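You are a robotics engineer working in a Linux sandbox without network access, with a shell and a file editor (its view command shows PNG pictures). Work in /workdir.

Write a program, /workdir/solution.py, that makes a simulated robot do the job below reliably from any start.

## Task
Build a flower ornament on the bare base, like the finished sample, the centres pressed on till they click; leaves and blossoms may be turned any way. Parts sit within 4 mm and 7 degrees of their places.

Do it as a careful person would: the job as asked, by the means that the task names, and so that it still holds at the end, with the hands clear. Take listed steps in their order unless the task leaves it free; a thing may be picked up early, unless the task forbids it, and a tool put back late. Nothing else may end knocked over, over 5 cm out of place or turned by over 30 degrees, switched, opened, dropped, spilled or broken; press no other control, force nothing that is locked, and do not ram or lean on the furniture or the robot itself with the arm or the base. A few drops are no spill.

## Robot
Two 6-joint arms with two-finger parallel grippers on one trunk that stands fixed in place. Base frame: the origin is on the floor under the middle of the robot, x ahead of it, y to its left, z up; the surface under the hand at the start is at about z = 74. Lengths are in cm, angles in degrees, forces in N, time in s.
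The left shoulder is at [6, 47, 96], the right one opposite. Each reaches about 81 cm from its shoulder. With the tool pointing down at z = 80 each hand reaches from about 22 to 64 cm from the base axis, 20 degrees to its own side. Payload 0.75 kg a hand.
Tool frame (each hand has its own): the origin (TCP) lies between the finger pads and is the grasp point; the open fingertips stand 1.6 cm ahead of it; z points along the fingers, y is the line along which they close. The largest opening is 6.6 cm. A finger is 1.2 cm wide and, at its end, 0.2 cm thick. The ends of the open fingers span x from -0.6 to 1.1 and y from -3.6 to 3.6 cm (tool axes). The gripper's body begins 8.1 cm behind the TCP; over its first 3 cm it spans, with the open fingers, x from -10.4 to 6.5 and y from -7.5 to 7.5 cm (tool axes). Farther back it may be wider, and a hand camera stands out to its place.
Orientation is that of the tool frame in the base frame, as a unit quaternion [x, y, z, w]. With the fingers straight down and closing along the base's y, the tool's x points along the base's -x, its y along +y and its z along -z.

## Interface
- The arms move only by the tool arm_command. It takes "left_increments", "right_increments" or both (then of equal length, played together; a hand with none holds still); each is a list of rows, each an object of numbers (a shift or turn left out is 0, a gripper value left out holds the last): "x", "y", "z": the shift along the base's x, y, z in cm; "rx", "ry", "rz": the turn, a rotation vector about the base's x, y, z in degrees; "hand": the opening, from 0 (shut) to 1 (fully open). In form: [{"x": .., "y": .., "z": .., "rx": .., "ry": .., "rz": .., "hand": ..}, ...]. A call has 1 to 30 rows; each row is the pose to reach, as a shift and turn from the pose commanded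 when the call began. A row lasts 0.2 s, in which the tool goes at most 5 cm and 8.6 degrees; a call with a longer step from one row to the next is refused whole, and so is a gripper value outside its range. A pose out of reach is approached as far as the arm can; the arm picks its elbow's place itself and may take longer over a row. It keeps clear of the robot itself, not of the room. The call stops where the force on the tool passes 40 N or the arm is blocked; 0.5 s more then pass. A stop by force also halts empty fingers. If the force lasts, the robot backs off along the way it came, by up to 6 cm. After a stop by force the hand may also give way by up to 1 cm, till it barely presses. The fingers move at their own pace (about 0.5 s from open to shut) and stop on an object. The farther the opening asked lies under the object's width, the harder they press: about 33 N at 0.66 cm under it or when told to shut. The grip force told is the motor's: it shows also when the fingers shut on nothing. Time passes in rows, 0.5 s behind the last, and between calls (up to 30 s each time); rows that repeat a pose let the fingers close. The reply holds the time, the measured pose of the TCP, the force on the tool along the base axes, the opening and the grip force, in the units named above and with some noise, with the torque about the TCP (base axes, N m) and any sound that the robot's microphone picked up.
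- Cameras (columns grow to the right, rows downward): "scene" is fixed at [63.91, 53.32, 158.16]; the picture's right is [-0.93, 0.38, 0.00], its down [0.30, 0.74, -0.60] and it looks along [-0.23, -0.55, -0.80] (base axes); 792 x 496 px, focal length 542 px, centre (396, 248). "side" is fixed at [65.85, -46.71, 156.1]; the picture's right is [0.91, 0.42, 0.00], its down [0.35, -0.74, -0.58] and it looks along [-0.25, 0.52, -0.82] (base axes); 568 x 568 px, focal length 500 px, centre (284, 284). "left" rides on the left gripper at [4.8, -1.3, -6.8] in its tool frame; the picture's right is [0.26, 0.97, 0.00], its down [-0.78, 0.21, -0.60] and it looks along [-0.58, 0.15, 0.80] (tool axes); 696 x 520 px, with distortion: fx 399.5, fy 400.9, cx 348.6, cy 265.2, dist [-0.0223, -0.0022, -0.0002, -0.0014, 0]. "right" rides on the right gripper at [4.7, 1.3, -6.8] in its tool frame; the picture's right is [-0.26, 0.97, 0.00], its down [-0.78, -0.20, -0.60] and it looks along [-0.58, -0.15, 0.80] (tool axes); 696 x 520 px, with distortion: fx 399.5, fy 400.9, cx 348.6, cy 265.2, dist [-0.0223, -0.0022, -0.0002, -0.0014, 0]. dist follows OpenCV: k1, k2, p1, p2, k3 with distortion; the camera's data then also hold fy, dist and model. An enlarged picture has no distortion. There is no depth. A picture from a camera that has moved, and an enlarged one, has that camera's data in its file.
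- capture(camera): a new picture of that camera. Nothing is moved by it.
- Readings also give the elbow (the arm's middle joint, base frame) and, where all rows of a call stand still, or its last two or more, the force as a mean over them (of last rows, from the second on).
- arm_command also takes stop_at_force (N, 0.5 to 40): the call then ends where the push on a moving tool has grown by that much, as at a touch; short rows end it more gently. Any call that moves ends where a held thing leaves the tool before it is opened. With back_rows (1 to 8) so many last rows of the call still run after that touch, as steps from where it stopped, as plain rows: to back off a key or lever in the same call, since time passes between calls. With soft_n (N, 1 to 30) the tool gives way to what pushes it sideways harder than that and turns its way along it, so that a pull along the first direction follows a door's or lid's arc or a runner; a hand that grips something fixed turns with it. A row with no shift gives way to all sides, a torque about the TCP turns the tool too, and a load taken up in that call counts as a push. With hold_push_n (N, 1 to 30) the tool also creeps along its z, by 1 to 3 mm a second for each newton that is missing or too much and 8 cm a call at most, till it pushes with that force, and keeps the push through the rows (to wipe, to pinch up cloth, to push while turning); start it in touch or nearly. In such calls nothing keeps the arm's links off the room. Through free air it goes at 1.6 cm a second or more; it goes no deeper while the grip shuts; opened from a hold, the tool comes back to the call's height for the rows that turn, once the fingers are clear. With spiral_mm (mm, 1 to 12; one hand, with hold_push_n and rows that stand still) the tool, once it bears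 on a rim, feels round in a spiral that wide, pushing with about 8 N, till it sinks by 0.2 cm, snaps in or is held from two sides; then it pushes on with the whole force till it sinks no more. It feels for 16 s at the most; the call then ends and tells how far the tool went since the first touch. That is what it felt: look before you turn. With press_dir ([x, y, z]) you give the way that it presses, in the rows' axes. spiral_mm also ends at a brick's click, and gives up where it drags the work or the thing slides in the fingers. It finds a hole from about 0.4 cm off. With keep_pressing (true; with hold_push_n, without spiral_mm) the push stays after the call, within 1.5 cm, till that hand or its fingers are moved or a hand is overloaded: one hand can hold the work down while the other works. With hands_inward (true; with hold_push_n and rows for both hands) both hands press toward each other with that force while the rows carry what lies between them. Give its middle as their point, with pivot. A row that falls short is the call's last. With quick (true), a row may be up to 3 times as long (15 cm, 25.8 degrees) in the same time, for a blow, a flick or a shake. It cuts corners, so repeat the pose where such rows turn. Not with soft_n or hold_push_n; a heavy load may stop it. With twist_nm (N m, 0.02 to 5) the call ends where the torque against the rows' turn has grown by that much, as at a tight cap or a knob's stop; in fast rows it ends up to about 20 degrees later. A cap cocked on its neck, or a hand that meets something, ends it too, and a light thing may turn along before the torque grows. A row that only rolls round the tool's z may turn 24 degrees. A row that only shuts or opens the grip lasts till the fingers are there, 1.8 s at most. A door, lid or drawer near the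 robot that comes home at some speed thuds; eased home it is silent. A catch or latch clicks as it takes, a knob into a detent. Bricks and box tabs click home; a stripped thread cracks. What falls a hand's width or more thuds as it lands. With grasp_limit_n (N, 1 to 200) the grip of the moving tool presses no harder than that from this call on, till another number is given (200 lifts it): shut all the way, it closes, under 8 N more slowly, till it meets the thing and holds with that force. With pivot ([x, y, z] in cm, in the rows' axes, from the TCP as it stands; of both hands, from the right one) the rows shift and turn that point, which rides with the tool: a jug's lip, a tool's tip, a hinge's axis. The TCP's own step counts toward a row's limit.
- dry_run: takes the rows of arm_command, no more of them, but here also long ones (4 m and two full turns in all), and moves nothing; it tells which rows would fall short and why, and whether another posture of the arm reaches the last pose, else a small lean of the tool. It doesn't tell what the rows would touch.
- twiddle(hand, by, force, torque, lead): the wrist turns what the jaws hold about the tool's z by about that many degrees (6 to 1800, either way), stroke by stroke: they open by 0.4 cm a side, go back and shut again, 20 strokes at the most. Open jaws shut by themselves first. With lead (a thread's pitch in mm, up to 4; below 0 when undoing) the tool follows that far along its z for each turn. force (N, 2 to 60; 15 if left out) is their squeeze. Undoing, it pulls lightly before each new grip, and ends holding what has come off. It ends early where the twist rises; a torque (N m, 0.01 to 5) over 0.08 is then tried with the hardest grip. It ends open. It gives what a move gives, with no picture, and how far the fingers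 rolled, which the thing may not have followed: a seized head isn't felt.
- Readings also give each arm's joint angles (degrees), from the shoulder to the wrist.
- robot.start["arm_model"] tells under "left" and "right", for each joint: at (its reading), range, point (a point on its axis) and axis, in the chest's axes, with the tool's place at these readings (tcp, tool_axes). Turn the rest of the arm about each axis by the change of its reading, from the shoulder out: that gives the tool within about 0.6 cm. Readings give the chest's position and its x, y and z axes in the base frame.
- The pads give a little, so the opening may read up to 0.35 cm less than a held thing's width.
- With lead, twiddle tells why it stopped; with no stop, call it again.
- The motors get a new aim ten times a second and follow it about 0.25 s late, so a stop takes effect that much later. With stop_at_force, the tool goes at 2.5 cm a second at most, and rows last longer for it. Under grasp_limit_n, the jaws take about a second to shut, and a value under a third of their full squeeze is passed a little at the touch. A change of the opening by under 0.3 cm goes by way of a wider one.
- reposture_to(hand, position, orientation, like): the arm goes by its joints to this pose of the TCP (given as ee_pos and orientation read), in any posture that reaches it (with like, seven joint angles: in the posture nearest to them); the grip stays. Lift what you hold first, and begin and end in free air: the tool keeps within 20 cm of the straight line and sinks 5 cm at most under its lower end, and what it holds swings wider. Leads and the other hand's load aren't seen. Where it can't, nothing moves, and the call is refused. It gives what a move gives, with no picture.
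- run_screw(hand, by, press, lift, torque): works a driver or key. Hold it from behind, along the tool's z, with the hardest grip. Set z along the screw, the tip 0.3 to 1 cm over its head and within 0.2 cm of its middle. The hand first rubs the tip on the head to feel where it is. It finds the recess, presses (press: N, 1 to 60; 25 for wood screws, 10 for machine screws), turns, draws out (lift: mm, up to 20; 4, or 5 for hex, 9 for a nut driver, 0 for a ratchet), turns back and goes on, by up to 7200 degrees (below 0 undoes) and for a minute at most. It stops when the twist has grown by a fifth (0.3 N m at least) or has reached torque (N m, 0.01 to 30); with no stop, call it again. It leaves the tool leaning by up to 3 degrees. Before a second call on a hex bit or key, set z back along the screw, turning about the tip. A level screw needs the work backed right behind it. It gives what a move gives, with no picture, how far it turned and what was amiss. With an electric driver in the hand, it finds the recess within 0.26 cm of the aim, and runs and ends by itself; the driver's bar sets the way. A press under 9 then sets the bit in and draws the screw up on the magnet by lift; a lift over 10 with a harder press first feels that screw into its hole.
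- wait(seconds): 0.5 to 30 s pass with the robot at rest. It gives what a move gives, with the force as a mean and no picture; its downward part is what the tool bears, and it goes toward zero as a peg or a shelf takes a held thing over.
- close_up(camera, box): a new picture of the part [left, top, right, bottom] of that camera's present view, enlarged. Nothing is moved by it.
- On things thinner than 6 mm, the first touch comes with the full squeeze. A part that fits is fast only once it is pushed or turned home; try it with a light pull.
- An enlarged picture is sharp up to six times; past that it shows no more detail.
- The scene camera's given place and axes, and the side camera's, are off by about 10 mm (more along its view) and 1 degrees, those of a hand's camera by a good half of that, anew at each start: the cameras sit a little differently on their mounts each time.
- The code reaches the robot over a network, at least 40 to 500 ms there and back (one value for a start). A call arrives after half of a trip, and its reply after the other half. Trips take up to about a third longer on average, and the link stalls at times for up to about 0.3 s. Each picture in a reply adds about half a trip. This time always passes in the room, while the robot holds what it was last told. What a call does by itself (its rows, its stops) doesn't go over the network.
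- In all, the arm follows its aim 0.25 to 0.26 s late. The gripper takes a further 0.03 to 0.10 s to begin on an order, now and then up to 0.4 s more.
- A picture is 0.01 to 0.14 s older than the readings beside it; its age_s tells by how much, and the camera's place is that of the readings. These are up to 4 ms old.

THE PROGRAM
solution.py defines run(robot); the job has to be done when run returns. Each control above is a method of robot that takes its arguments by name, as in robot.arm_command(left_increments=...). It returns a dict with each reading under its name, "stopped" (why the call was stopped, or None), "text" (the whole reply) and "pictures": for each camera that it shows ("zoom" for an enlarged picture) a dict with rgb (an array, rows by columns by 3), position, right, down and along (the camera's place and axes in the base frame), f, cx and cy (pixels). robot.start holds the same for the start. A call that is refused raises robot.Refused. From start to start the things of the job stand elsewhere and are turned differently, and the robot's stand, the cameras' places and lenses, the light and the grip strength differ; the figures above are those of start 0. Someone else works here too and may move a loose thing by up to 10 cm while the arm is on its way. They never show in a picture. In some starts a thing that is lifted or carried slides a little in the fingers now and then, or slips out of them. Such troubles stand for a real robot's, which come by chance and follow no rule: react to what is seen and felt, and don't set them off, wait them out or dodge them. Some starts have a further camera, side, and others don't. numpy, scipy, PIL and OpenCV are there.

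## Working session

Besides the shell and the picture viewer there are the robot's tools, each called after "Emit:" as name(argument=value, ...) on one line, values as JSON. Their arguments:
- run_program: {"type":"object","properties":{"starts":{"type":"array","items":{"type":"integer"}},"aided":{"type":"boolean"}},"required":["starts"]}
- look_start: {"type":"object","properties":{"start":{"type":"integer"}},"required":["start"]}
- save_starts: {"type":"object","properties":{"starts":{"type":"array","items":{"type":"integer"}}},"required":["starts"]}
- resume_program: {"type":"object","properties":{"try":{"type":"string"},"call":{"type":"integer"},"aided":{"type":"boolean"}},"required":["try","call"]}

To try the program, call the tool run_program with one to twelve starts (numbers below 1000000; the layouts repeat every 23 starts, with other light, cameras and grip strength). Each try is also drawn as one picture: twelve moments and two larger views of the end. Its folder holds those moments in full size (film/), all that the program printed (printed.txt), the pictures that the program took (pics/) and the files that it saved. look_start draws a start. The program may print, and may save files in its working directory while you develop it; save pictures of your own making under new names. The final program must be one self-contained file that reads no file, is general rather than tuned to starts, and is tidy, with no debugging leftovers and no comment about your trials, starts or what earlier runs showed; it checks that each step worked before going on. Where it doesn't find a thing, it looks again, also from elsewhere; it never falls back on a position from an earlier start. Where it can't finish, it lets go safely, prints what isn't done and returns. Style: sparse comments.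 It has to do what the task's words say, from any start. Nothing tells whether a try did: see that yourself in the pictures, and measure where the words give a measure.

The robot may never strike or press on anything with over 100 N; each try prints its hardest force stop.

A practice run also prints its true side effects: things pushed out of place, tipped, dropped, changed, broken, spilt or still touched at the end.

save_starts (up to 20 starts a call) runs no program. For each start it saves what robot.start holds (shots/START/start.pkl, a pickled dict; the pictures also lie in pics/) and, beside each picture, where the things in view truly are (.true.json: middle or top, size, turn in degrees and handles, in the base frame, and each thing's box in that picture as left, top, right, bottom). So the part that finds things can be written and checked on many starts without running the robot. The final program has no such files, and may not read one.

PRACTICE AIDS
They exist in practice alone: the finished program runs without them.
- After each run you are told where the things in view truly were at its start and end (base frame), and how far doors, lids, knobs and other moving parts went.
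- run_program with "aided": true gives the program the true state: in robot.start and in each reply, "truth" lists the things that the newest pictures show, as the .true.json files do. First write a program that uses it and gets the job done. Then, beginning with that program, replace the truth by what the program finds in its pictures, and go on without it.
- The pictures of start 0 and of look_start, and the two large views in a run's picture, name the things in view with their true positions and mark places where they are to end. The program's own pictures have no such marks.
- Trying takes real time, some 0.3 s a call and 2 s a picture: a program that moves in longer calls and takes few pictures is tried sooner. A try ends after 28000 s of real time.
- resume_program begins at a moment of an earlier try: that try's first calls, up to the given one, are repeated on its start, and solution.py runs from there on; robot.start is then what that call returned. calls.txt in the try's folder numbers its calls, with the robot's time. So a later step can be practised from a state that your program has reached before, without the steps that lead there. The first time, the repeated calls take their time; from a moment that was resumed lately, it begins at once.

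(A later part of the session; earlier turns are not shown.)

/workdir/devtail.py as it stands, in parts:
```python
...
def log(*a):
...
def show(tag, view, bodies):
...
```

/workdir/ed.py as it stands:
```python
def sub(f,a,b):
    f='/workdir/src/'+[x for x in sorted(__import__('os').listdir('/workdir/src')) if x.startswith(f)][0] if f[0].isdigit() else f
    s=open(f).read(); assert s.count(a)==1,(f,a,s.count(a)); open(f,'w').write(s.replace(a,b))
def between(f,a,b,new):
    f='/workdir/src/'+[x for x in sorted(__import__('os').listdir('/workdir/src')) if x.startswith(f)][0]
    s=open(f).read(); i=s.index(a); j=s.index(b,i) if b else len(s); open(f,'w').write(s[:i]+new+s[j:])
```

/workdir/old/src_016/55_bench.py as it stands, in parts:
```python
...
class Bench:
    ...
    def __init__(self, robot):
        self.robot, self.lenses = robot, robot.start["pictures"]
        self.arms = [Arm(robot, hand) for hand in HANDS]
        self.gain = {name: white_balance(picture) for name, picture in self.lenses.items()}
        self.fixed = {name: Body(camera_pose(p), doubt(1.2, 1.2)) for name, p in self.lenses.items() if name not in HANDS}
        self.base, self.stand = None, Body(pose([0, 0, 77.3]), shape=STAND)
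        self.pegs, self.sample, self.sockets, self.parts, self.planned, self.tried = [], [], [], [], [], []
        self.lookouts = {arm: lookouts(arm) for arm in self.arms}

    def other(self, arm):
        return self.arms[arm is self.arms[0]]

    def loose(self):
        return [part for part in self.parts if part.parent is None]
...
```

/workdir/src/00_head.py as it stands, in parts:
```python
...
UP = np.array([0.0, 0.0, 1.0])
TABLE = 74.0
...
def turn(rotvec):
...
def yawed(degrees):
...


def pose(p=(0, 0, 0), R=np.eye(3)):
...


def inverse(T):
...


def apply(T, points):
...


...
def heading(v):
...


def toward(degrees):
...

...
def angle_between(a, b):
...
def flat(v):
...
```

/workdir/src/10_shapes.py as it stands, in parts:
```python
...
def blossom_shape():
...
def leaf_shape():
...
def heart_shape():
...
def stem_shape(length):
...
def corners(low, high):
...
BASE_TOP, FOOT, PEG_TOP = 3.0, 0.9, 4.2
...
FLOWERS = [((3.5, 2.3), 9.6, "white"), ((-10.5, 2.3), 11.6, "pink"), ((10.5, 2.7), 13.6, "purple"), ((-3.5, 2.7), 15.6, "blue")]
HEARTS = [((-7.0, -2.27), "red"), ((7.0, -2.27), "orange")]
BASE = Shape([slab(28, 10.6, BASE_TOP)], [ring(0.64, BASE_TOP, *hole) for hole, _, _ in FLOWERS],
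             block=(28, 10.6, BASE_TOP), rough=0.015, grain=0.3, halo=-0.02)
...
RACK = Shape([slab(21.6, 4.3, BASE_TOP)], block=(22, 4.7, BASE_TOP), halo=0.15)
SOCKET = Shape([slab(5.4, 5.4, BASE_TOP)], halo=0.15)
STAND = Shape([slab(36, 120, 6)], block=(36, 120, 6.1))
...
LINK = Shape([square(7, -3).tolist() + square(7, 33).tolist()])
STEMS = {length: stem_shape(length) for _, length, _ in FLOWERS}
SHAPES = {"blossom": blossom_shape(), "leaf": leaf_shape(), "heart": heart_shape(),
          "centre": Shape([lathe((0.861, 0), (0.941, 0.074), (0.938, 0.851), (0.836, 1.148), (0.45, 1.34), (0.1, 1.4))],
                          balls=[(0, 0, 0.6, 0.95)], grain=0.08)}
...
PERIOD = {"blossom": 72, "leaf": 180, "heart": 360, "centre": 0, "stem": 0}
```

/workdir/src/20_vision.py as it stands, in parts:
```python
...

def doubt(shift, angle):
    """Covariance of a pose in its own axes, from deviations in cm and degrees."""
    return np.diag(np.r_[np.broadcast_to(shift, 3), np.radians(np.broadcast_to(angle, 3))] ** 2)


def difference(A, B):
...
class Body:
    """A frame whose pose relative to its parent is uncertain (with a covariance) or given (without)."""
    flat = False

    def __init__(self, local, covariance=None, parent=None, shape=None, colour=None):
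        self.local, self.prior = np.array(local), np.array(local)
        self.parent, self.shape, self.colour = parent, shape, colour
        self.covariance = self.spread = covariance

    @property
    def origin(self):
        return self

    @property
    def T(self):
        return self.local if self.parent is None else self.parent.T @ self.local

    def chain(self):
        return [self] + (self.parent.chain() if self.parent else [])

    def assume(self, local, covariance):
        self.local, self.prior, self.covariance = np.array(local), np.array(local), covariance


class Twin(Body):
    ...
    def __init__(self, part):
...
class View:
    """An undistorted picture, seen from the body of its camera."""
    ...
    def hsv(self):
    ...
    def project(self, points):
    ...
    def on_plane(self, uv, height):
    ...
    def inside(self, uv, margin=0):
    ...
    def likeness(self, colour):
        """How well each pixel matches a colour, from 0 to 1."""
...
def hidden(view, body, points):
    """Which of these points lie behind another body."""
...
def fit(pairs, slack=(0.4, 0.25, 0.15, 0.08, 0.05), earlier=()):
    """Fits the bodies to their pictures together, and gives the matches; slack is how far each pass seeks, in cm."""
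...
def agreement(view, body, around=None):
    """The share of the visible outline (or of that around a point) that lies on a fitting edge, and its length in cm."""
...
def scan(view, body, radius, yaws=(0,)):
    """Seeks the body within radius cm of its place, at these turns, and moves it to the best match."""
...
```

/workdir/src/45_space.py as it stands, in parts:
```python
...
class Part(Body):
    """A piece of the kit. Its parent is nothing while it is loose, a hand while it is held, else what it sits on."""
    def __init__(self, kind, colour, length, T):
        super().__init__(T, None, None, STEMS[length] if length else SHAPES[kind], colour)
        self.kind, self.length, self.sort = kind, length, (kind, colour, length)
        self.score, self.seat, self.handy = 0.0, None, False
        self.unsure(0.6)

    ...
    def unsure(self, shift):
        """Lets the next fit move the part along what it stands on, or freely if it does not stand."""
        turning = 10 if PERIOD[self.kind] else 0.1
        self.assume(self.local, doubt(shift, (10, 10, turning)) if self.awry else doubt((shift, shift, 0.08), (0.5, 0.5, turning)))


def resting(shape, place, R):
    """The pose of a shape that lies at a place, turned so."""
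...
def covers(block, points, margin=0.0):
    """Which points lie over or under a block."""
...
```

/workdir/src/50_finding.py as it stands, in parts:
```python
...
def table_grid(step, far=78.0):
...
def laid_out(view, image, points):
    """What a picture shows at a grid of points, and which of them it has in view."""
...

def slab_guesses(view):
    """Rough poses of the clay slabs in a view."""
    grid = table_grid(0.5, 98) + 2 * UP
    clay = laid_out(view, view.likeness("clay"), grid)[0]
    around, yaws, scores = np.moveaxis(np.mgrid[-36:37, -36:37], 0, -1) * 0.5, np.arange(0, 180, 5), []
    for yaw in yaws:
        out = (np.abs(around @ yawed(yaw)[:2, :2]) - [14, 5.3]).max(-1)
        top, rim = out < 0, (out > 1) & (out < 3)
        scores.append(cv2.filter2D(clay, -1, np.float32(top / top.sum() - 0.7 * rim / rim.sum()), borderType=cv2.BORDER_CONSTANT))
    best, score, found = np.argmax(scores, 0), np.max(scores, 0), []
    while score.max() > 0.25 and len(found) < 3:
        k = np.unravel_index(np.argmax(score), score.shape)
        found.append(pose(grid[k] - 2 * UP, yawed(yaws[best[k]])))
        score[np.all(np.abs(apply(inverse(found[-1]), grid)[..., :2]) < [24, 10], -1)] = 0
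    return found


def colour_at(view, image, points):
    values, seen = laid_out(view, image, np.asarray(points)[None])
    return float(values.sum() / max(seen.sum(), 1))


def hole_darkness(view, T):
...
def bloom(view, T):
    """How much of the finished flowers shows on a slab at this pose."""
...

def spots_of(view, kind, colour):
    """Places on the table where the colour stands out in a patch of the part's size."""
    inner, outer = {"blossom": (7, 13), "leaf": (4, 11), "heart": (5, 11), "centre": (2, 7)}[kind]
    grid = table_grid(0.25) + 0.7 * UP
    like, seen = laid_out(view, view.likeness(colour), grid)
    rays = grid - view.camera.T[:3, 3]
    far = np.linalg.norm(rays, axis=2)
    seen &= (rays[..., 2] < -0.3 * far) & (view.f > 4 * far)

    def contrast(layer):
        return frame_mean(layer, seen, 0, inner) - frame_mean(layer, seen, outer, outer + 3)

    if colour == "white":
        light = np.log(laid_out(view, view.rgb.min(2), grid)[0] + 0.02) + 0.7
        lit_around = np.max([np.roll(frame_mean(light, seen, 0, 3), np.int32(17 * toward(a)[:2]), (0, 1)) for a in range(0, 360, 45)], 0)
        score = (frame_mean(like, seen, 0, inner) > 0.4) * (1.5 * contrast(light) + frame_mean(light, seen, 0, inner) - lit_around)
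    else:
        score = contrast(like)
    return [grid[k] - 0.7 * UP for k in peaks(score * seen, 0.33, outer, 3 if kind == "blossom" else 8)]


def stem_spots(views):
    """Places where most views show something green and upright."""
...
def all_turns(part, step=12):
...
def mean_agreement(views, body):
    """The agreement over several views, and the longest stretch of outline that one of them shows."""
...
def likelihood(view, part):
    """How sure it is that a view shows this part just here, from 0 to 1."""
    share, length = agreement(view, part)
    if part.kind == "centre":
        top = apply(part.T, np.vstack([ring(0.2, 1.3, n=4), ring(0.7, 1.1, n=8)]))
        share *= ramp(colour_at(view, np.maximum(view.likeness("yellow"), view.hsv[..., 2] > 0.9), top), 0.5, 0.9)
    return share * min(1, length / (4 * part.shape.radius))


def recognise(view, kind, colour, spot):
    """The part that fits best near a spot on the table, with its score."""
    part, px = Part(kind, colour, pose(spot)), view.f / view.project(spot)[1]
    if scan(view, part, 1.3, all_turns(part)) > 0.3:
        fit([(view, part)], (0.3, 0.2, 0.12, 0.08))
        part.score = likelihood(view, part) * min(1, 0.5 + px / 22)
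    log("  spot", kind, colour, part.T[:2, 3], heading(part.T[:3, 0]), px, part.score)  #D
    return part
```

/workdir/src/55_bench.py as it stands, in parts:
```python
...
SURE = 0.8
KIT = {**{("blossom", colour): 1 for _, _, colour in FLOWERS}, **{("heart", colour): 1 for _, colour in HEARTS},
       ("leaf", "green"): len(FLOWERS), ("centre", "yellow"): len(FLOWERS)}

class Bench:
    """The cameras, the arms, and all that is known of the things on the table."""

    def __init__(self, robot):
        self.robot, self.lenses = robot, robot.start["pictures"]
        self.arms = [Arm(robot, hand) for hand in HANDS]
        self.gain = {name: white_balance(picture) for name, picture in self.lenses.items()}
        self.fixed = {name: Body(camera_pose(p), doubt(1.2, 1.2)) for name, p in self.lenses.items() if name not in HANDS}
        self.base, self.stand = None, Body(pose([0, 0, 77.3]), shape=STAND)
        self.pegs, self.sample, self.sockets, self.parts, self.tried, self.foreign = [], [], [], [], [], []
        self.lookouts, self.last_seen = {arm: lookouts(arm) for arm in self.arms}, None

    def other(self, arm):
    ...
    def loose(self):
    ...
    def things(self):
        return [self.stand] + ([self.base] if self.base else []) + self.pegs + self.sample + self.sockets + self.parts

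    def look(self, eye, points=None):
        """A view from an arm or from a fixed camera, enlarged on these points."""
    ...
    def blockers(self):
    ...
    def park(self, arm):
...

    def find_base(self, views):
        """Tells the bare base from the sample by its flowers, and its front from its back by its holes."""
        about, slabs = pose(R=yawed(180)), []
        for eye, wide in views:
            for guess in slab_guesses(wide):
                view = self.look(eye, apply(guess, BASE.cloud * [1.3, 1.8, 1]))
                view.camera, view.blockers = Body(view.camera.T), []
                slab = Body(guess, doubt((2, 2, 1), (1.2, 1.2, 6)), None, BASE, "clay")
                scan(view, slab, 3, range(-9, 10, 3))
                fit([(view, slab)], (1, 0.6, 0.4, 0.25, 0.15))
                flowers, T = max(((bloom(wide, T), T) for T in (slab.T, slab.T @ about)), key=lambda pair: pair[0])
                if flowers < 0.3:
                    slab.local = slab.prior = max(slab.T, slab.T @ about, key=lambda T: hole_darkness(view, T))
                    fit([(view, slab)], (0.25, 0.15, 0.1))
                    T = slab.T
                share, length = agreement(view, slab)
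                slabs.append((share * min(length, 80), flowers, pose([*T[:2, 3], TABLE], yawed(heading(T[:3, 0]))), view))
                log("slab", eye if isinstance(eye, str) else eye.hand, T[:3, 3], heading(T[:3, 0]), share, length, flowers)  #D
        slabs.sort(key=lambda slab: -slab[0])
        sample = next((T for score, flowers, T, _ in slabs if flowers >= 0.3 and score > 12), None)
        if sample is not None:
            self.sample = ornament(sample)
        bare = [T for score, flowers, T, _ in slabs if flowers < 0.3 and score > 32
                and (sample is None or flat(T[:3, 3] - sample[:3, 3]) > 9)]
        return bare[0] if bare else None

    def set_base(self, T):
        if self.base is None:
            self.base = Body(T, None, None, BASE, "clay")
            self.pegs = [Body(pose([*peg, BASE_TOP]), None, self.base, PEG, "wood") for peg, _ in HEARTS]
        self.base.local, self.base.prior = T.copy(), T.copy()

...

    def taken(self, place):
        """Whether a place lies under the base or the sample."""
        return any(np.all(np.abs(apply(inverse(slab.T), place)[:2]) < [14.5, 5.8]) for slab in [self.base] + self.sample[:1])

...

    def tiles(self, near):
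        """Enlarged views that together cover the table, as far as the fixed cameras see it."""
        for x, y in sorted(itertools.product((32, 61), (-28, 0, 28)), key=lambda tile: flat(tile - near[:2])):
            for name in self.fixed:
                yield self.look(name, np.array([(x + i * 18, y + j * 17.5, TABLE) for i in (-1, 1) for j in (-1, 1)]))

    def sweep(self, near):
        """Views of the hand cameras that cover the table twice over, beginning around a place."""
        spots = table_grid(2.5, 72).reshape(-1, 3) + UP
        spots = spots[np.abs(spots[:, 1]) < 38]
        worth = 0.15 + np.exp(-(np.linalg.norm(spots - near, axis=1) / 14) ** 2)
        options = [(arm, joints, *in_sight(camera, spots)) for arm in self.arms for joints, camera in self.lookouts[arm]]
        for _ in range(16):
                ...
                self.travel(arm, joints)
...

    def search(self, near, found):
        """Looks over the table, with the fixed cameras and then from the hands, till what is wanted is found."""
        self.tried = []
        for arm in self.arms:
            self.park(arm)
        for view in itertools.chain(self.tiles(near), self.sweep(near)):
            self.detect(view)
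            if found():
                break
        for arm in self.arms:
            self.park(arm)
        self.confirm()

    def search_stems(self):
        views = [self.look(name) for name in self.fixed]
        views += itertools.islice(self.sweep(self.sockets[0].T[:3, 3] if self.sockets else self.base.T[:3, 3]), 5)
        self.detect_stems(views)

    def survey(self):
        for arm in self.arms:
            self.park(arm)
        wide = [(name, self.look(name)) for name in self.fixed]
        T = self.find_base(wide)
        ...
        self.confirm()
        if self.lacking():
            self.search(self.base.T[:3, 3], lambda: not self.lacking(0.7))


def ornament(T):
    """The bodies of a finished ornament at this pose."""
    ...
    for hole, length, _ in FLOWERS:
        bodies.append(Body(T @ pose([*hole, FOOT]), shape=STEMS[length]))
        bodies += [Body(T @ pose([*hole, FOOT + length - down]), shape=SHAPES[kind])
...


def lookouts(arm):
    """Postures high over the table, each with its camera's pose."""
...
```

```bash
cd /workdir && cat > e1.py <<'EOF'
from ed import *
sub('20','''def doubt(shift, angle):
    """Covariance of a pose in its own axes, from deviations in cm and degrees."""
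    return np.diag(np.r_[np.broadcast_to(shift, 3), np.radians(np.broadcast_to(angle, 3))] ** 2)
''','''def doubt(shift, angle, about=(0, 0, 0)):
    """Covariance of a pose in its own axes, from deviations in cm and in degrees about a point."""
    root = np.diag(np.r_[np.broadcast_to(shift, 3), np.radians(np.broadcast_to(angle, 3))])
    root[:3, 3:] = np.cross(about, root[3:, 3:]).T
    return root @ root.T
''')
sub('20','''    flat = False

''','''
''')
sub('45','''        super().__init__(T, None, None, STEMS[length] if length else SHAPES[kind], colour)
        self.kind, self.length, self.sort = kind, length, (kind, colour, length)
        self.score, self.seat, self.handy = 0.0, None, False
''','''        super().__init__(T, None, None, SHAPES[length or kind], colour)
        self.kind, self.length, self.sort = kind, length, (kind, colour, length)
        self.score, self.seat, self.handy, self.fallen = 0.0, None, False, False
''')
sub('45','''        """Lets the next fit move the part along what it stands on, or freely if it does not stand."""
        turning = 10 if PERIOD[self.kind] else 0.1
        self.assume(self.local, doubt(shift, (10, 10, turning)) if self.awry else doubt((shift, shift, 0.08), (0.5, 0.5, turning)))
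''','''        """Lets the next fit move the part along what it stands on, or freely if it has fallen."""
        turning = 10 if PERIOD[self.kind] else 0.1
        if self.awry or self.fallen:
            self.assume(self.local, doubt(shift, (10, 10, turning), self.shape.middle))
        else:
            self.assume(self.local, doubt((shift, shift, 0.07), (0.5, 0.5, turning)))
''')
sub('10','''STEMS = {length: stem_shape(length) for _, length, _ in FLOWERS}
SHAPES = {"blossom": blossom_shape(), "leaf": leaf_shape(), "heart": heart_shape(),
''','''LENGTHS = [length for _, length, _ in FLOWERS]
SHAPES = {**{length: stem_shape(length) for length in LENGTHS}, "blossom": blossom_shape(), "leaf": leaf_shape(), "heart": heart_shape(),
''')
between('50','def slab_guesses','def colour_at','''def bar_guesses(view, colour, length, width, height):
    """Rough poses of the long things of this colour and size that lie in a view, clear of its blockers."""
    step = 0.5 if width > 4 else 0.25
    grid, n = table_grid(step, 98) + 0.65 * height * UP, int((length / 2 + 4) / step)
    like = laid_out(view, view.likeness(colour), grid)[0]
    like[like > 0.2] *= ~hidden(view, None, grid[like > 0.2])
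    around, yaws, scores = np.moveaxis(np.mgrid[-n:n + 1, -n:n + 1], 0, -1) * step, np.arange(0, 180, 5), []
    for yaw in yaws:
        out = (np.abs(around @ yawed(yaw)[:2, :2]) - [length / 2, width / 2]).max(-1)
        top, rim = out < 0, (out > 2 * step) & (out < 6 * step)
        scores.append(cv2.filter2D(like, -1, np.float32(top / top.sum() - 0.7 * rim / rim.sum()), borderType=cv2.BORDER_CONSTANT))
    best, score, found = np.argmax(scores, 0), np.max(scores, 0), []
    while score.max() > 0.25 and len(found) < 3:
        k = np.unravel_index(np.argmax(score), score.shape)
        found.append(pose([*grid[k][:2], TABLE], yawed(yaws[best[k]])))
        score[np.all(np.abs(apply(inverse(found[-1]), grid)[..., :2]) < [0.85 * length, max(width, 3)], -1)] = 0
    return found


''')
sub('50','''def spots_of(view, kind, colour):
    """Places on the table where the colour stands out in a patch of the part's size."""
''','''def spots_of(view, kind, colour, length):
    """Poses on the table where the colour stands out in a patch of the part's size."""
    if length:
        return bar_guesses(view, colour, length, 1.2, 1.1)
''')
sub('50','return [grid[k] - 0.7 * UP for k in peaks','return [pose(grid[k] - 0.7 * UP) for k in peaks')
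sub('50','''view.likeness("yellow"), view.hsv[..., 2] > 0.9)''','''view.likeness("yellow"), view.likeness("glare"))''')
between('50','def recognise',None,'''def attitudes(kind):
    """How a part may lie after a fall."""
    if kind == "stem":
        return [yawed(end) @ turn([0, np.radians(lean), 0]) for end in (0, 180) for lean in (88, 73, 103)]
    leans, step = ((90,), 15) if kind == "centre" else ((25, 50, 75), 45)
    return [np.eye(3)] + [turn(np.radians(lean) * toward(a)) for lean in leans for a in range(0, 360, step)]


def recognise(view, sort, poses):
    """The part that fits best near one of these poses, with its score; lying flat is taken to be likelier."""
    parts = [Part(*sort, T) for T in poses]
    values = {part: scan(view, part, 1.3, all_turns(part)) - 0.1 * part.awry for part in parts}
    for part in sorted(parts, key=values.get)[-4:]:
        if values[part] > 0.3:
            fit([(view, part)], (0.5, 0.4)[:2 * part.awry] + (0.3, 0.2, 0.12, 0.08))
            px = view.f / view.project(part.middle)[1]
            part.score = likelihood(view, part) * min(1, 0.5 + px / 22) * (1 - 0.07 * part.awry)
    part = max(parts, key=lambda part: part.score)  #D
    log("  spot", part, part.middle, heading(part.T[:3, 0]), angle_between(part.T[:3, 2], UP), view.f / view.project(part.middle)[1], part.score)  #D
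    return max(parts, key=lambda part: part.score)
''')

between('55','KIT =','class Bench','''KIT = {**{("blossom", colour, None): 1 for _, _, colour in FLOWERS}, **{("heart", colour, None): 1 for _, colour in HEARTS},
       ("leaf", "green", None): len(FLOWERS), ("centre", "yellow", None): len(FLOWERS), **{("stem", "green", n): 1 for n in LENGTHS}}


''')
sub('55','''        self.base, self.stand = None, Body(pose([0, 0, 77.3]), shape=STAND)
        self.pegs, self.sample, self.sockets, self.parts, self.tried, self.foreign = [], [], [], [], [], []
        self.lookouts, self.last_seen = {arm: lookouts(arm) for arm in self.arms}, None
''','''        self.lookouts = {arm: lookouts(arm) for arm in self.arms}
        self.base, self.rack, self.stand = None, None, Body(pose([0, 0, 77.3]), shape=STAND)
        self.pegs, self.sample, self.parts, self.slots = [], [], [], {}
        # spots examined in this search; places where a close look found nothing; where parts fell; where one was missed last
        self.tried, self.misses, self.falls, self.last_seen = [], [], [], None
''')
sub('55','''        return [self.stand] + ([self.base] if self.base else []) + self.pegs + self.sample + self.sockets + self.parts
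''','''        return [body for body in (self.stand, self.base, self.rack) if body] + self.pegs + self.sample + self.parts
''')
between('55','    def find_base','    def set_base','''    def fit_slab(self, eye, guess):
        """A slab of the base's size, fitted to an enlarged view."""
        view = self.look(eye, apply(guess, BASE.cloud * [1.3, 1.8, 1]))
        view.camera, view.blockers = Body(view.camera.T), []
        slab = Body(guess, doubt((2, 2, 0.05 if self.base else 1), (0.2, 0.2, 6) if self.base else (1.2, 1.2, 6)), None, BASE, "clay")
        scan(view, slab, 3, range(-9, 10, 3))
        fit([(view, slab)], (1, 0.6, 0.4, 0.25, 0.15))
        return view, slab

    def find_base(self, views):
        """Tells the bare base from the sample by its flowers, and its front from its back by its holes."""
        about, slabs = pose(R=yawed(180)), []
        for eye, wide in views:
            for guess in slab_guesses(wide):
                view, slab = self.fit_slab(eye, guess)
                flowers, T = max(((bloom(wide, T), T) for T in (slab.T, slab.T @ about)), key=lambda pair: pair[0])
                if flowers < 0.3:
                    slab.local = slab.prior = max(slab.T, slab.T @ about, key=lambda T: hole_darkness(view, T))
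                    fit([(view, slab)], (0.25, 0.15, 0.1))
                    T = slab.T
                share, length = agreement(view, slab)
                slabs.append((share * min(length, 80), flowers, on_table(T)))
                log("slab", eye if isinstance(eye, str) else eye.hand, T[:3, 3], heading(T[:3, 0]), share, length, flowers)  #D
        slabs.sort(key=lambda slab: -slab[0])
        sample = next((T for score, flowers, T in slabs if flowers >= 0.3 and score > 12), None)
        if sample is not None:
            self.sample = ornament(sample)
        bare = [T for score, flowers, T in slabs if flowers < 0.3 and score > 32
                and (sample is None or flat(T[:3, 3] - sample[:3, 3]) > 9)]
        return bare[0] if bare else None

    def check_base(self):
        """Finds the base again if it no longer is where it was."""
        found = []
        for name in self.fixed:
            near = [T for T in slab_guesses(self.look(name)) if flat(T[:3, 3] - self.base.T[:3, 3]) < 13]
            for T in near:
                view, slab = self.fit_slab(name, T if T[:3, 0] @ self.base.T[:3, 0] > 0 else T @ pose(R=yawed(180)))
                found.append((np.prod(agreement(view, slab)) - np.prod(agreement(view, self.base)), on_table(slab.T)))
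        log("check base", [(gain, difference(self.base.T, T)) for gain, T in found])  #D
        for gain, T in sorted(found, key=lambda pair: -pair[0])[:1]:
            if gain > 20 and np.abs(apply(T, BASE.cloud) - apply(self.base.T, BASE.cloud)).max() > 0.6:
                self.set_base(T)

''')
between('55','    def taken','    def tiles','''    def floor(self, place):
        """The height of what a part would lie on at a place; None on the sample."""
        if self.sample and covers(self.sample[0], place, 0.5):
            return None
        return TABLE + BASE_TOP * any(covers(block, place) for block in (self.base, self.rack) if block)

    def has_fallen(self, sort, place):
        return any(what == sort and flat(where - place) < 30 for what, where in self.falls)

    def rivals(self, sort, place):
        """The known parts that a find at a place would have to be instead of."""
        return [p for p in self.loose() if flat(p.middle - place) < 1.6 + 0.5 * p.shape.radius
                and (p.sort == sort or not (p.length or self.has_fallen(sort, place)))]

    def lacking(self, least=SURE):
        """The sorts of the kit that are not all known as surely as this."""
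        return [sort for sort, count in KIT.items() if count > sum(p.sort == sort and (p.score > least or bool(p.parent)) for p in self.parts)]

    def plain(self, view):
        """The view with its camera held fast, and only the arms and the tall things in its way."""
        view = copy.copy(view)
        view.camera = Body(view.camera.T)
        low = [p for p in self.loose() if not p.length or p.fallen]
        view.blockers = [b for b in view.blockers if b.shape.balls.size == 0] + [b for b in self.things() if b not in low]
        return view

    def poses_at(self, view, sort, spot):
        """How a part that shows at a spot may lie: flat on the table or, after a fall, anyhow and on the base or the rack too."""
        kind, _, length = sort
        shape, fallen, uv = SHAPES[length or kind], self.has_fallen(sort, spot[:3, 3]), view.project(spot[:3, 3] + 0.7 * UP)[0]
        poses = []
        for R, level in itertools.product(attitudes(kind), (TABLE, TABLE + BASE_TOP)) if fallen else [(np.eye(3), TABLE)]:
            R = spot[:3, :3] @ R
            middle = view.on_plane(uv, apply(resting(shape, level * UP, R), shape.middle)[2])
            if self.floor(middle) == level and not hidden(view, None, middle[None])[0]:
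                poses.append(resting(shape, np.r_[middle[:2], level], R))
        return poses

    def examine(self, view, sort, poses):
        part = recognise(view, sort, poses)
        part.score *= 0.75 ** sum(what == sort and flat(where - part.middle) < 1 for what, where in self.misses)
        part.fallen = self.has_fallen(sort, part.middle)
        return part

    def detect(self, view):
        """Adds the lacking parts that a view shows lying."""
        view = self.plain(view)
        for sort in self.lacking():
            for spot in spots_of(view, *sort) if sort[0] != "stem" or sort in dict(self.falls) else ():
                place = spot[:3, 3]
                px = view.f / view.project(place)[1]
                tried = sum(what == sort and flat(where - place) < 1.5 and px < 1.4 * then for what, where, then in self.tried)
                poses = self.poses_at(view, sort, spot) if tried < 3 and all(p.score <= SURE for p in self.rivals(sort, place)) else []
                if poses:
                    self.tried.append((sort, place, px))
                    part = self.examine(view, sort, poses)
                    near = self.rivals(sort, part.middle)
                    if part.score > max([0.5] + [p.score for p in near]):
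                        self.parts = [p for p in self.parts if p not in near] + [part]
        view.cache.clear()

    def confirm(self):
        """Takes a closer look at the doubtful parts, and drops those that are more than the kit has."""
        for part in [p for p in self.loose() if not p.length and p.score <= SURE and p.sort in self.lacking()]:
            place, scores = part.middle, []
            for eye in self.fixed:
                if part.score <= SURE and not hidden(View(self.lenses[eye], self.fixed[eye], 1, self.blockers()), part, place[None])[0]:
                    view = self.plain(self.look(eye, place + corners(-4 * np.ones(3), 4 * np.ones(3))))
                    closer = self.examine(view, part.sort, [part.T])
                    show("confirm", view, [closer])  #D
                    scores.append(closer.score)
                    part.score = max(scores)
        for sort, count in KIT.items():
            ranked = sorted((p for p in self.parts if p.sort == sort), key=lambda p: -p.score - bool(p.parent))
            self.parts = [p for p in self.parts if p not in ranked[count:] and (p.score > 0.4 or p.parent)]

    def detect_stems(self, views):
        """Adds the stems that the views show standing, in the rack or in the base."""
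        lengths = [n for n in LENGTHS if not any(p.length == n and p.parent for p in self.parts)]
        found = []
        for spot in stem_spots(views):
            if self.floor(spot) is None or any(p.length and p.parent and flat(p.T[:3, 3] - spot) < 2.5 for p in self.parts):
                continue
            ends = spot + np.outer([BASE_TOP, 16], UP)
            best = sorted((v for v in views if v.inside(v.project(ends)[0], 5).all() and v.project(ends)[1].min() > 5),
                          key=lambda v: -np.linalg.norm(np.subtract(*v.project(ends)[0])))[:4]
            best = [copy.copy(view) for view in best]
            for view in best:
                view.camera = Body(view.camera.T, doubt(0.1, 0.1))
                view.blockers = [Body(pose(spot), shape=SOCKET), self.base] + [b for b in view.blockers if b.shape.balls.size == 0]
            for length in lengths if best else ():
                stem = Part("stem", "green", length, pose(spot + FOOT * UP))
                fit([(view, stem) for view in best], (0.5, 0.3, 0.2, 0.1))
                stem.score = mean_agreement(best, stem)[0]
                log("  stem", spot, length, stem.T[:2, 3], stem.score, len(best))  #D
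                found += [stem] * (stem.score > 0.45)
            for view in best:
                view.cache.clear()
        stems, known = [], [p for p in self.loose() if p.length]
        for stem in sorted(found, key=lambda s: -s.score) + known:
            if not any(p.length == stem.length or flat(p.middle - stem.middle) < 2.5 for p in stems):
                stems.append(stem)
        self.parts = [p for p in self.parts if p not in known] + stems
        self.place_rack([p for p in stems if p in found and not covers(self.base, p.middle)])

    def place_rack(self, stems):
        """The rack is known by the stems that stand in it."""
        places = np.reshape([p.T[:3, 3] for p in stems], (-1, 3))
        shifts = [apply(inverse(self.rack.T), p.T[:3, 3]) - self.slots[p.length] for p in stems if p.length in self.slots]
        if len(stems) > max(1, len(self.slots)) or len(stems) == len(LENGTHS):
            along = heading(places[0] - max(places, key=lambda p: flat(p - places[0])))
            self.rack = Body(on_table(pose(places.mean(0), yawed(along))), shape=RACK)
            self.slots = {p.length: apply(inverse(self.rack.T), p.T[:3, 3]) for p in stems}
        elif len(shifts) > 1 and np.ptp(shifts, axis=0).max() < 2:
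            self.rack.local = on_table(self.rack.T @ pose(np.mean(shifts, 0)))

''')
sub('55','np.abs(spots[:, 1]) < 38]','np.abs(spots[:, 1]) < 44]')
between('55','    def search(self','    def survey','''    def search(self, near, found):
        """Looks over the table, with the fixed cameras and then from the hands, till what is wanted is found."""
        self.tried = []
        for arm in self.arms:
            self.park(arm)
        if any(kind == "stem" for kind, _, _ in self.lacking(0)):
            views = [self.look(name) for name in self.fixed] + list(itertools.islice(self.sweep(near), 6))
            self.detect_stems(views)
            for view in views:
                self.detect(view)
        for view in () if found() else itertools.chain(self.tiles(near), self.sweep(near)):
            self.detect(view)
            if found():
                break
        for arm in self.arms:
            self.park(arm)
        self.confirm()

    def complete(self):
        return not self.lacking(0) and all(kind == "stem" for kind, _, _ in self.lacking(0.7))

''')
sub('55','''        if self.lacking():
            self.search(self.base.T[:3, 3], lambda: not self.lacking(0.7))
''','''        if not self.complete():
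            self.search(self.base.T[:3, 3], self.complete)
''')
sub('55','shape=STEMS[length]','shape=SHAPES[length]')
sub('50','def colour_at','''def slab_guesses(view):
    view = copy.copy(view)
    view.blockers = []
    return bar_guesses(view, "clay", *BASE.block)


def on_table(T):
    return pose([*T[:2, 3], TABLE], yawed(heading(T[:3, 0])))


def colour_at''')
EOF
python3 e1.py && sed -n 1,37p x6.py
```

```text
def _true(kind_word, near):
    ts = [t for t in _STATE['truth'] if kind_word in t['name']]
    t = min(ts, key=lambda t: flat(np.array(t['centre']) - near))
    return np.array(t['centre']), t['yaw']

def trial(bench, leaf, off, tilt, fwd, limit):
    pl = Planner(bench, leaf, None)
    opts = [(pl.taking(arm, (end + s * off, fwd, 0), tilt, leaf.T, False), arm, (end + s * off, fwd, 0)) for arm in bench.arms for end in (0, 180) for s in (1, -1)]
    value, arm, hold = max(opts, key=lambda o: o[0])
    if value < NEVER: return log('RES skip', off, tilt, fwd, limit)
    part = leaf
    inside, width = grasp(part, hold, tilt)
    opening, planned = opening_for(width), part.T
    lookout = lookout_over(bench.room(arm, opening, [part], alone=True), planned @ inside)
    bench.make_way(arm, [lookout, arm.kin.solve(planned @ inside)])
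    bench.travel(arm, lookout, opening)
    part.assume(part.local, doubt((0.8, 0.8, 0.06), (0.5, 0.5, 10)))
    locate(bench, arm, part, 2.5)
    goal = lambda: inverse(arm.bias) @ part.T @ inside
    arm.slide(shifted(goal(), 1.6 * UP), rest=1)
    arm.settle(shifted(goal(), 1.6 * UP), PAD, 0.3, 1.0, tries=2)
    arm.slide(goal(), step=0.4)
    miss = arm.settle(goal(), PAD, 0.15, 0.12, tries=2)
    before, yaw0 = _true('leaf', part.T[:3, 3]); along = toward(heading(arm.T[:3, 1]) - 90)
    arm.grip(0, grasp_limit_n=limit)
    w = arm.opening
    arm.slide(shifted(arm.T, 1.0 * UP), step=0.5)
    v = bench.look(arm); show('trial', v, [])
    after, yaw1 = _true('leaf', part.T[:3, 3])
    log('RES', off, tilt, fwd, limit, 'miss', miss @ along, miss[2], 'w', w, arm.opening, 'fwd', (after - before) @ along, 'up', after[2] - before[2], 'off', wrap(yaw0 - heading(along), 180), wrap(yaw1 - heading(along), 180))
    arm.slide(shifted(arm.T, -0.9 * UP), step=0.5)
    arm.grip(6.6 if w > 3.5 or w < 1 else w + 1.4, grasp_limit_n=200)
    arm.slide(shifted(arm.T, 3 * UP), step=1)
    bench.look(arm)
    c, yaw = _true('leaf', part.T[:3, 3]); part.local = pose([*c[:2], TABLE], yawed(yaw))
```

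```bash
cd /workdir && grep -h "RES" runs/021_*/log.txt | awk '$7==4' | cut -c1-150 | sort -k4,4n -k5,5n | head -40
```

```text
[155 282] RES 27 20 0.30 4 miss 0.04 -0.00 w 2.38 2.38 fwd -0.29 up 0.60 off -28.15 -21.15
[162 271] RES 27 20 0.00 4 miss -0.13 0.06 w 2.39 2.39 fwd -0.03 up 1.10 off -28.22 -22.22
[202 376] RES 27 20 0.00 4 miss 0.04 -0.06 w 2.36 2.36 fwd 0.10 up 1.00 off 27.03 20.03
[208 358] RES 27 20 0.00 4 miss -0.16 0.11 w 2.45 2.42 fwd 0.40 up 0.80 off -28.19 -25.19
[147 237] RES 27 35 0.30 4 miss -0.11 0.02 w 2.37 2.37 fwd -0.07 up 1.00 off -28.38 -21.38
[185 305] RES 27 35 0.00 4 miss 0.03 -0.10 w 2.36 2.36 fwd 0.40 up 1.00 off -28.81 -16.81
[245 412] RES 27 35 0.00 4 miss -0.13 -0.09 w 0.01 0.01 fwd 0.00 up 0.00 off 29.48 29.48
[95 180] RES 27 35 0.30 4 miss 0.02 0.10 w 2.37 2.37 fwd 0.04 up 0.60 off 25.78 18.78
[108 205] RES 40 20 0.00 4 miss 0.05 0.11 w 2.32 2.32 fwd 0.20 up 1.00 off -40.43 -14.43
[122 222] RES 40 20 0.00 4 miss 0.03 0.14 w 2.40 2.36 fwd -0.30 up 0.90 off 39.03 20.03
[174 289] RES 40 20 0.30 4 miss 0.08 -0.04 w 2.38 2.38 fwd 0.33 up 1.00 off -40.96 -19.96
[217 386] RES 40 20 0.00 4 miss 0.04 0.08 w 2.33 2.33 fwd 0.10 up 0.80 off -41.02 -17.02
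[96 185] RES 40 20 0.30 4 miss -0.04 -0.05 w 2.35 2.35 fwd 0.22 up 1.00 off -41.39 -19.39
[105 194] RES 40 35 0.00 4 miss -0.02 -0.07 w 2.40 2.39 fwd 0.31 up 0.70 off -42.37 -22.37
[204 365] RES 40 35 0.30 4 miss -0.05 -0.06 w 2.32 2.32 fwd -0.34 up 0.70 off -40.83 -20.83
[240 436] RES 40 35 0.30 4 miss -0.11 -0.16 w 0.00 0.00 fwd 3.13 up 0.00 off -40.68 -2.68
[269 456] RES 40 35 0.30 4 miss -0.12 -0.02 w 2.39 2.39 fwd 0.13 up 0.30 off -40.52 -19.52
[276 478] RES 40 35 0.30 4 miss 0.06 0.09 w 2.38 2.38 fwd 0.10 up 0.70 off -41.39 -22.39
[308 538] RES 40 35 0.30 4 miss -0.05 0.03 w 2.31 2.31 fwd 0.18 up 1.20 off 40.13 11.13
[117 218] RES 55 20 0.30 4 miss 0.02 0.04 w 2.31 2.31 fwd -0.30 up 0.70 off 53.94 5.94
[174 285] RES 55 20 0.30 4 miss -0.08 -0.05 w 2.39 2.39 fwd -0.12 up 0.50 off -55.25 -21.25
[229 371] RES 55 20 0.00 4 miss -0.06 -0.01 w 2.39 2.39 fwd 0.26 up 1.10 off -57.10 -23.10
[320 558] RES 55 20 0.30 4 miss 0.08 -0.08 w 2.29 2.29 fwd 0.57 up 1.00 off -56.83 -14.83
[275 487] RES 55 35 0.30 4 miss 0.03 -0.05 w 2.31 2.31 fwd 0.61 up 0.70 off -56.64 -8.64
[231 387] RES 70 20 0.00 4 miss 0.03 0.14 w 2.34 2.34 fwd 0.26 up 0.60 off -69.83 -15.83
[253 448] RES 70 20 0.00 4 miss -0.08 -0.10 w 2.36 2.36 fwd -0.71 up 0.80 off -70.87 -20.87
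[99 156] RES 70 20 0.30 4 miss -0.00 0.05 w 2.38 2.38 fwd 0.20 up 0.80 off 69.72 19.72
[235 412] RES 70 35 0.30 4 miss -0.04 0.06 w 2.35 2.35 fwd 0.11 up 0.80 off 69.06 19.06
[257 436] RES 70 35 0.00 4 miss -0.10 -0.04 w 2.36 2.35 fwd -0.31 up 0.10 off 69.50 19.50
[166 300] RES 90 20 0.00 4 miss -0.02 -0.00 w 5.78 5.78 fwd -0.04 up 0.70 off 89.31 89.31
[216 359] RES 90 20 0.00 4 miss -0.01 -0.04 w 5.74 5.74 fwd 0.22 up 0.90 off 88.76 89.76
[241 427] RES 90 20 0.30 4 miss -0.08 -0.03 w 5.73 5.73 fwd -0.13 up 0.80 off 89.09 89.09
[134 242] RES 90 35 0.30 4 miss -0.09 0.02 w 5.74 5.74 fwd -0.09 up 0.70 off 88.32 88.32
[162 261] RES 90 35 0.00 4 miss -0.10 -0.03 w 5.78 5.78 fwd -0.21 up 0.90 off 89.87 89.87
[230 410] RES 90 35 0.00 4 miss -0.13 -0.03 w 5.78 5.78 fwd -0.09 up 0.90 off 89.41 89.41
[64 108] RES 90 35 0.00 4 miss -0.02 0.05 w 5.75 5.75 fwd 0.00 up 0.70 off 89.82 89.82
```

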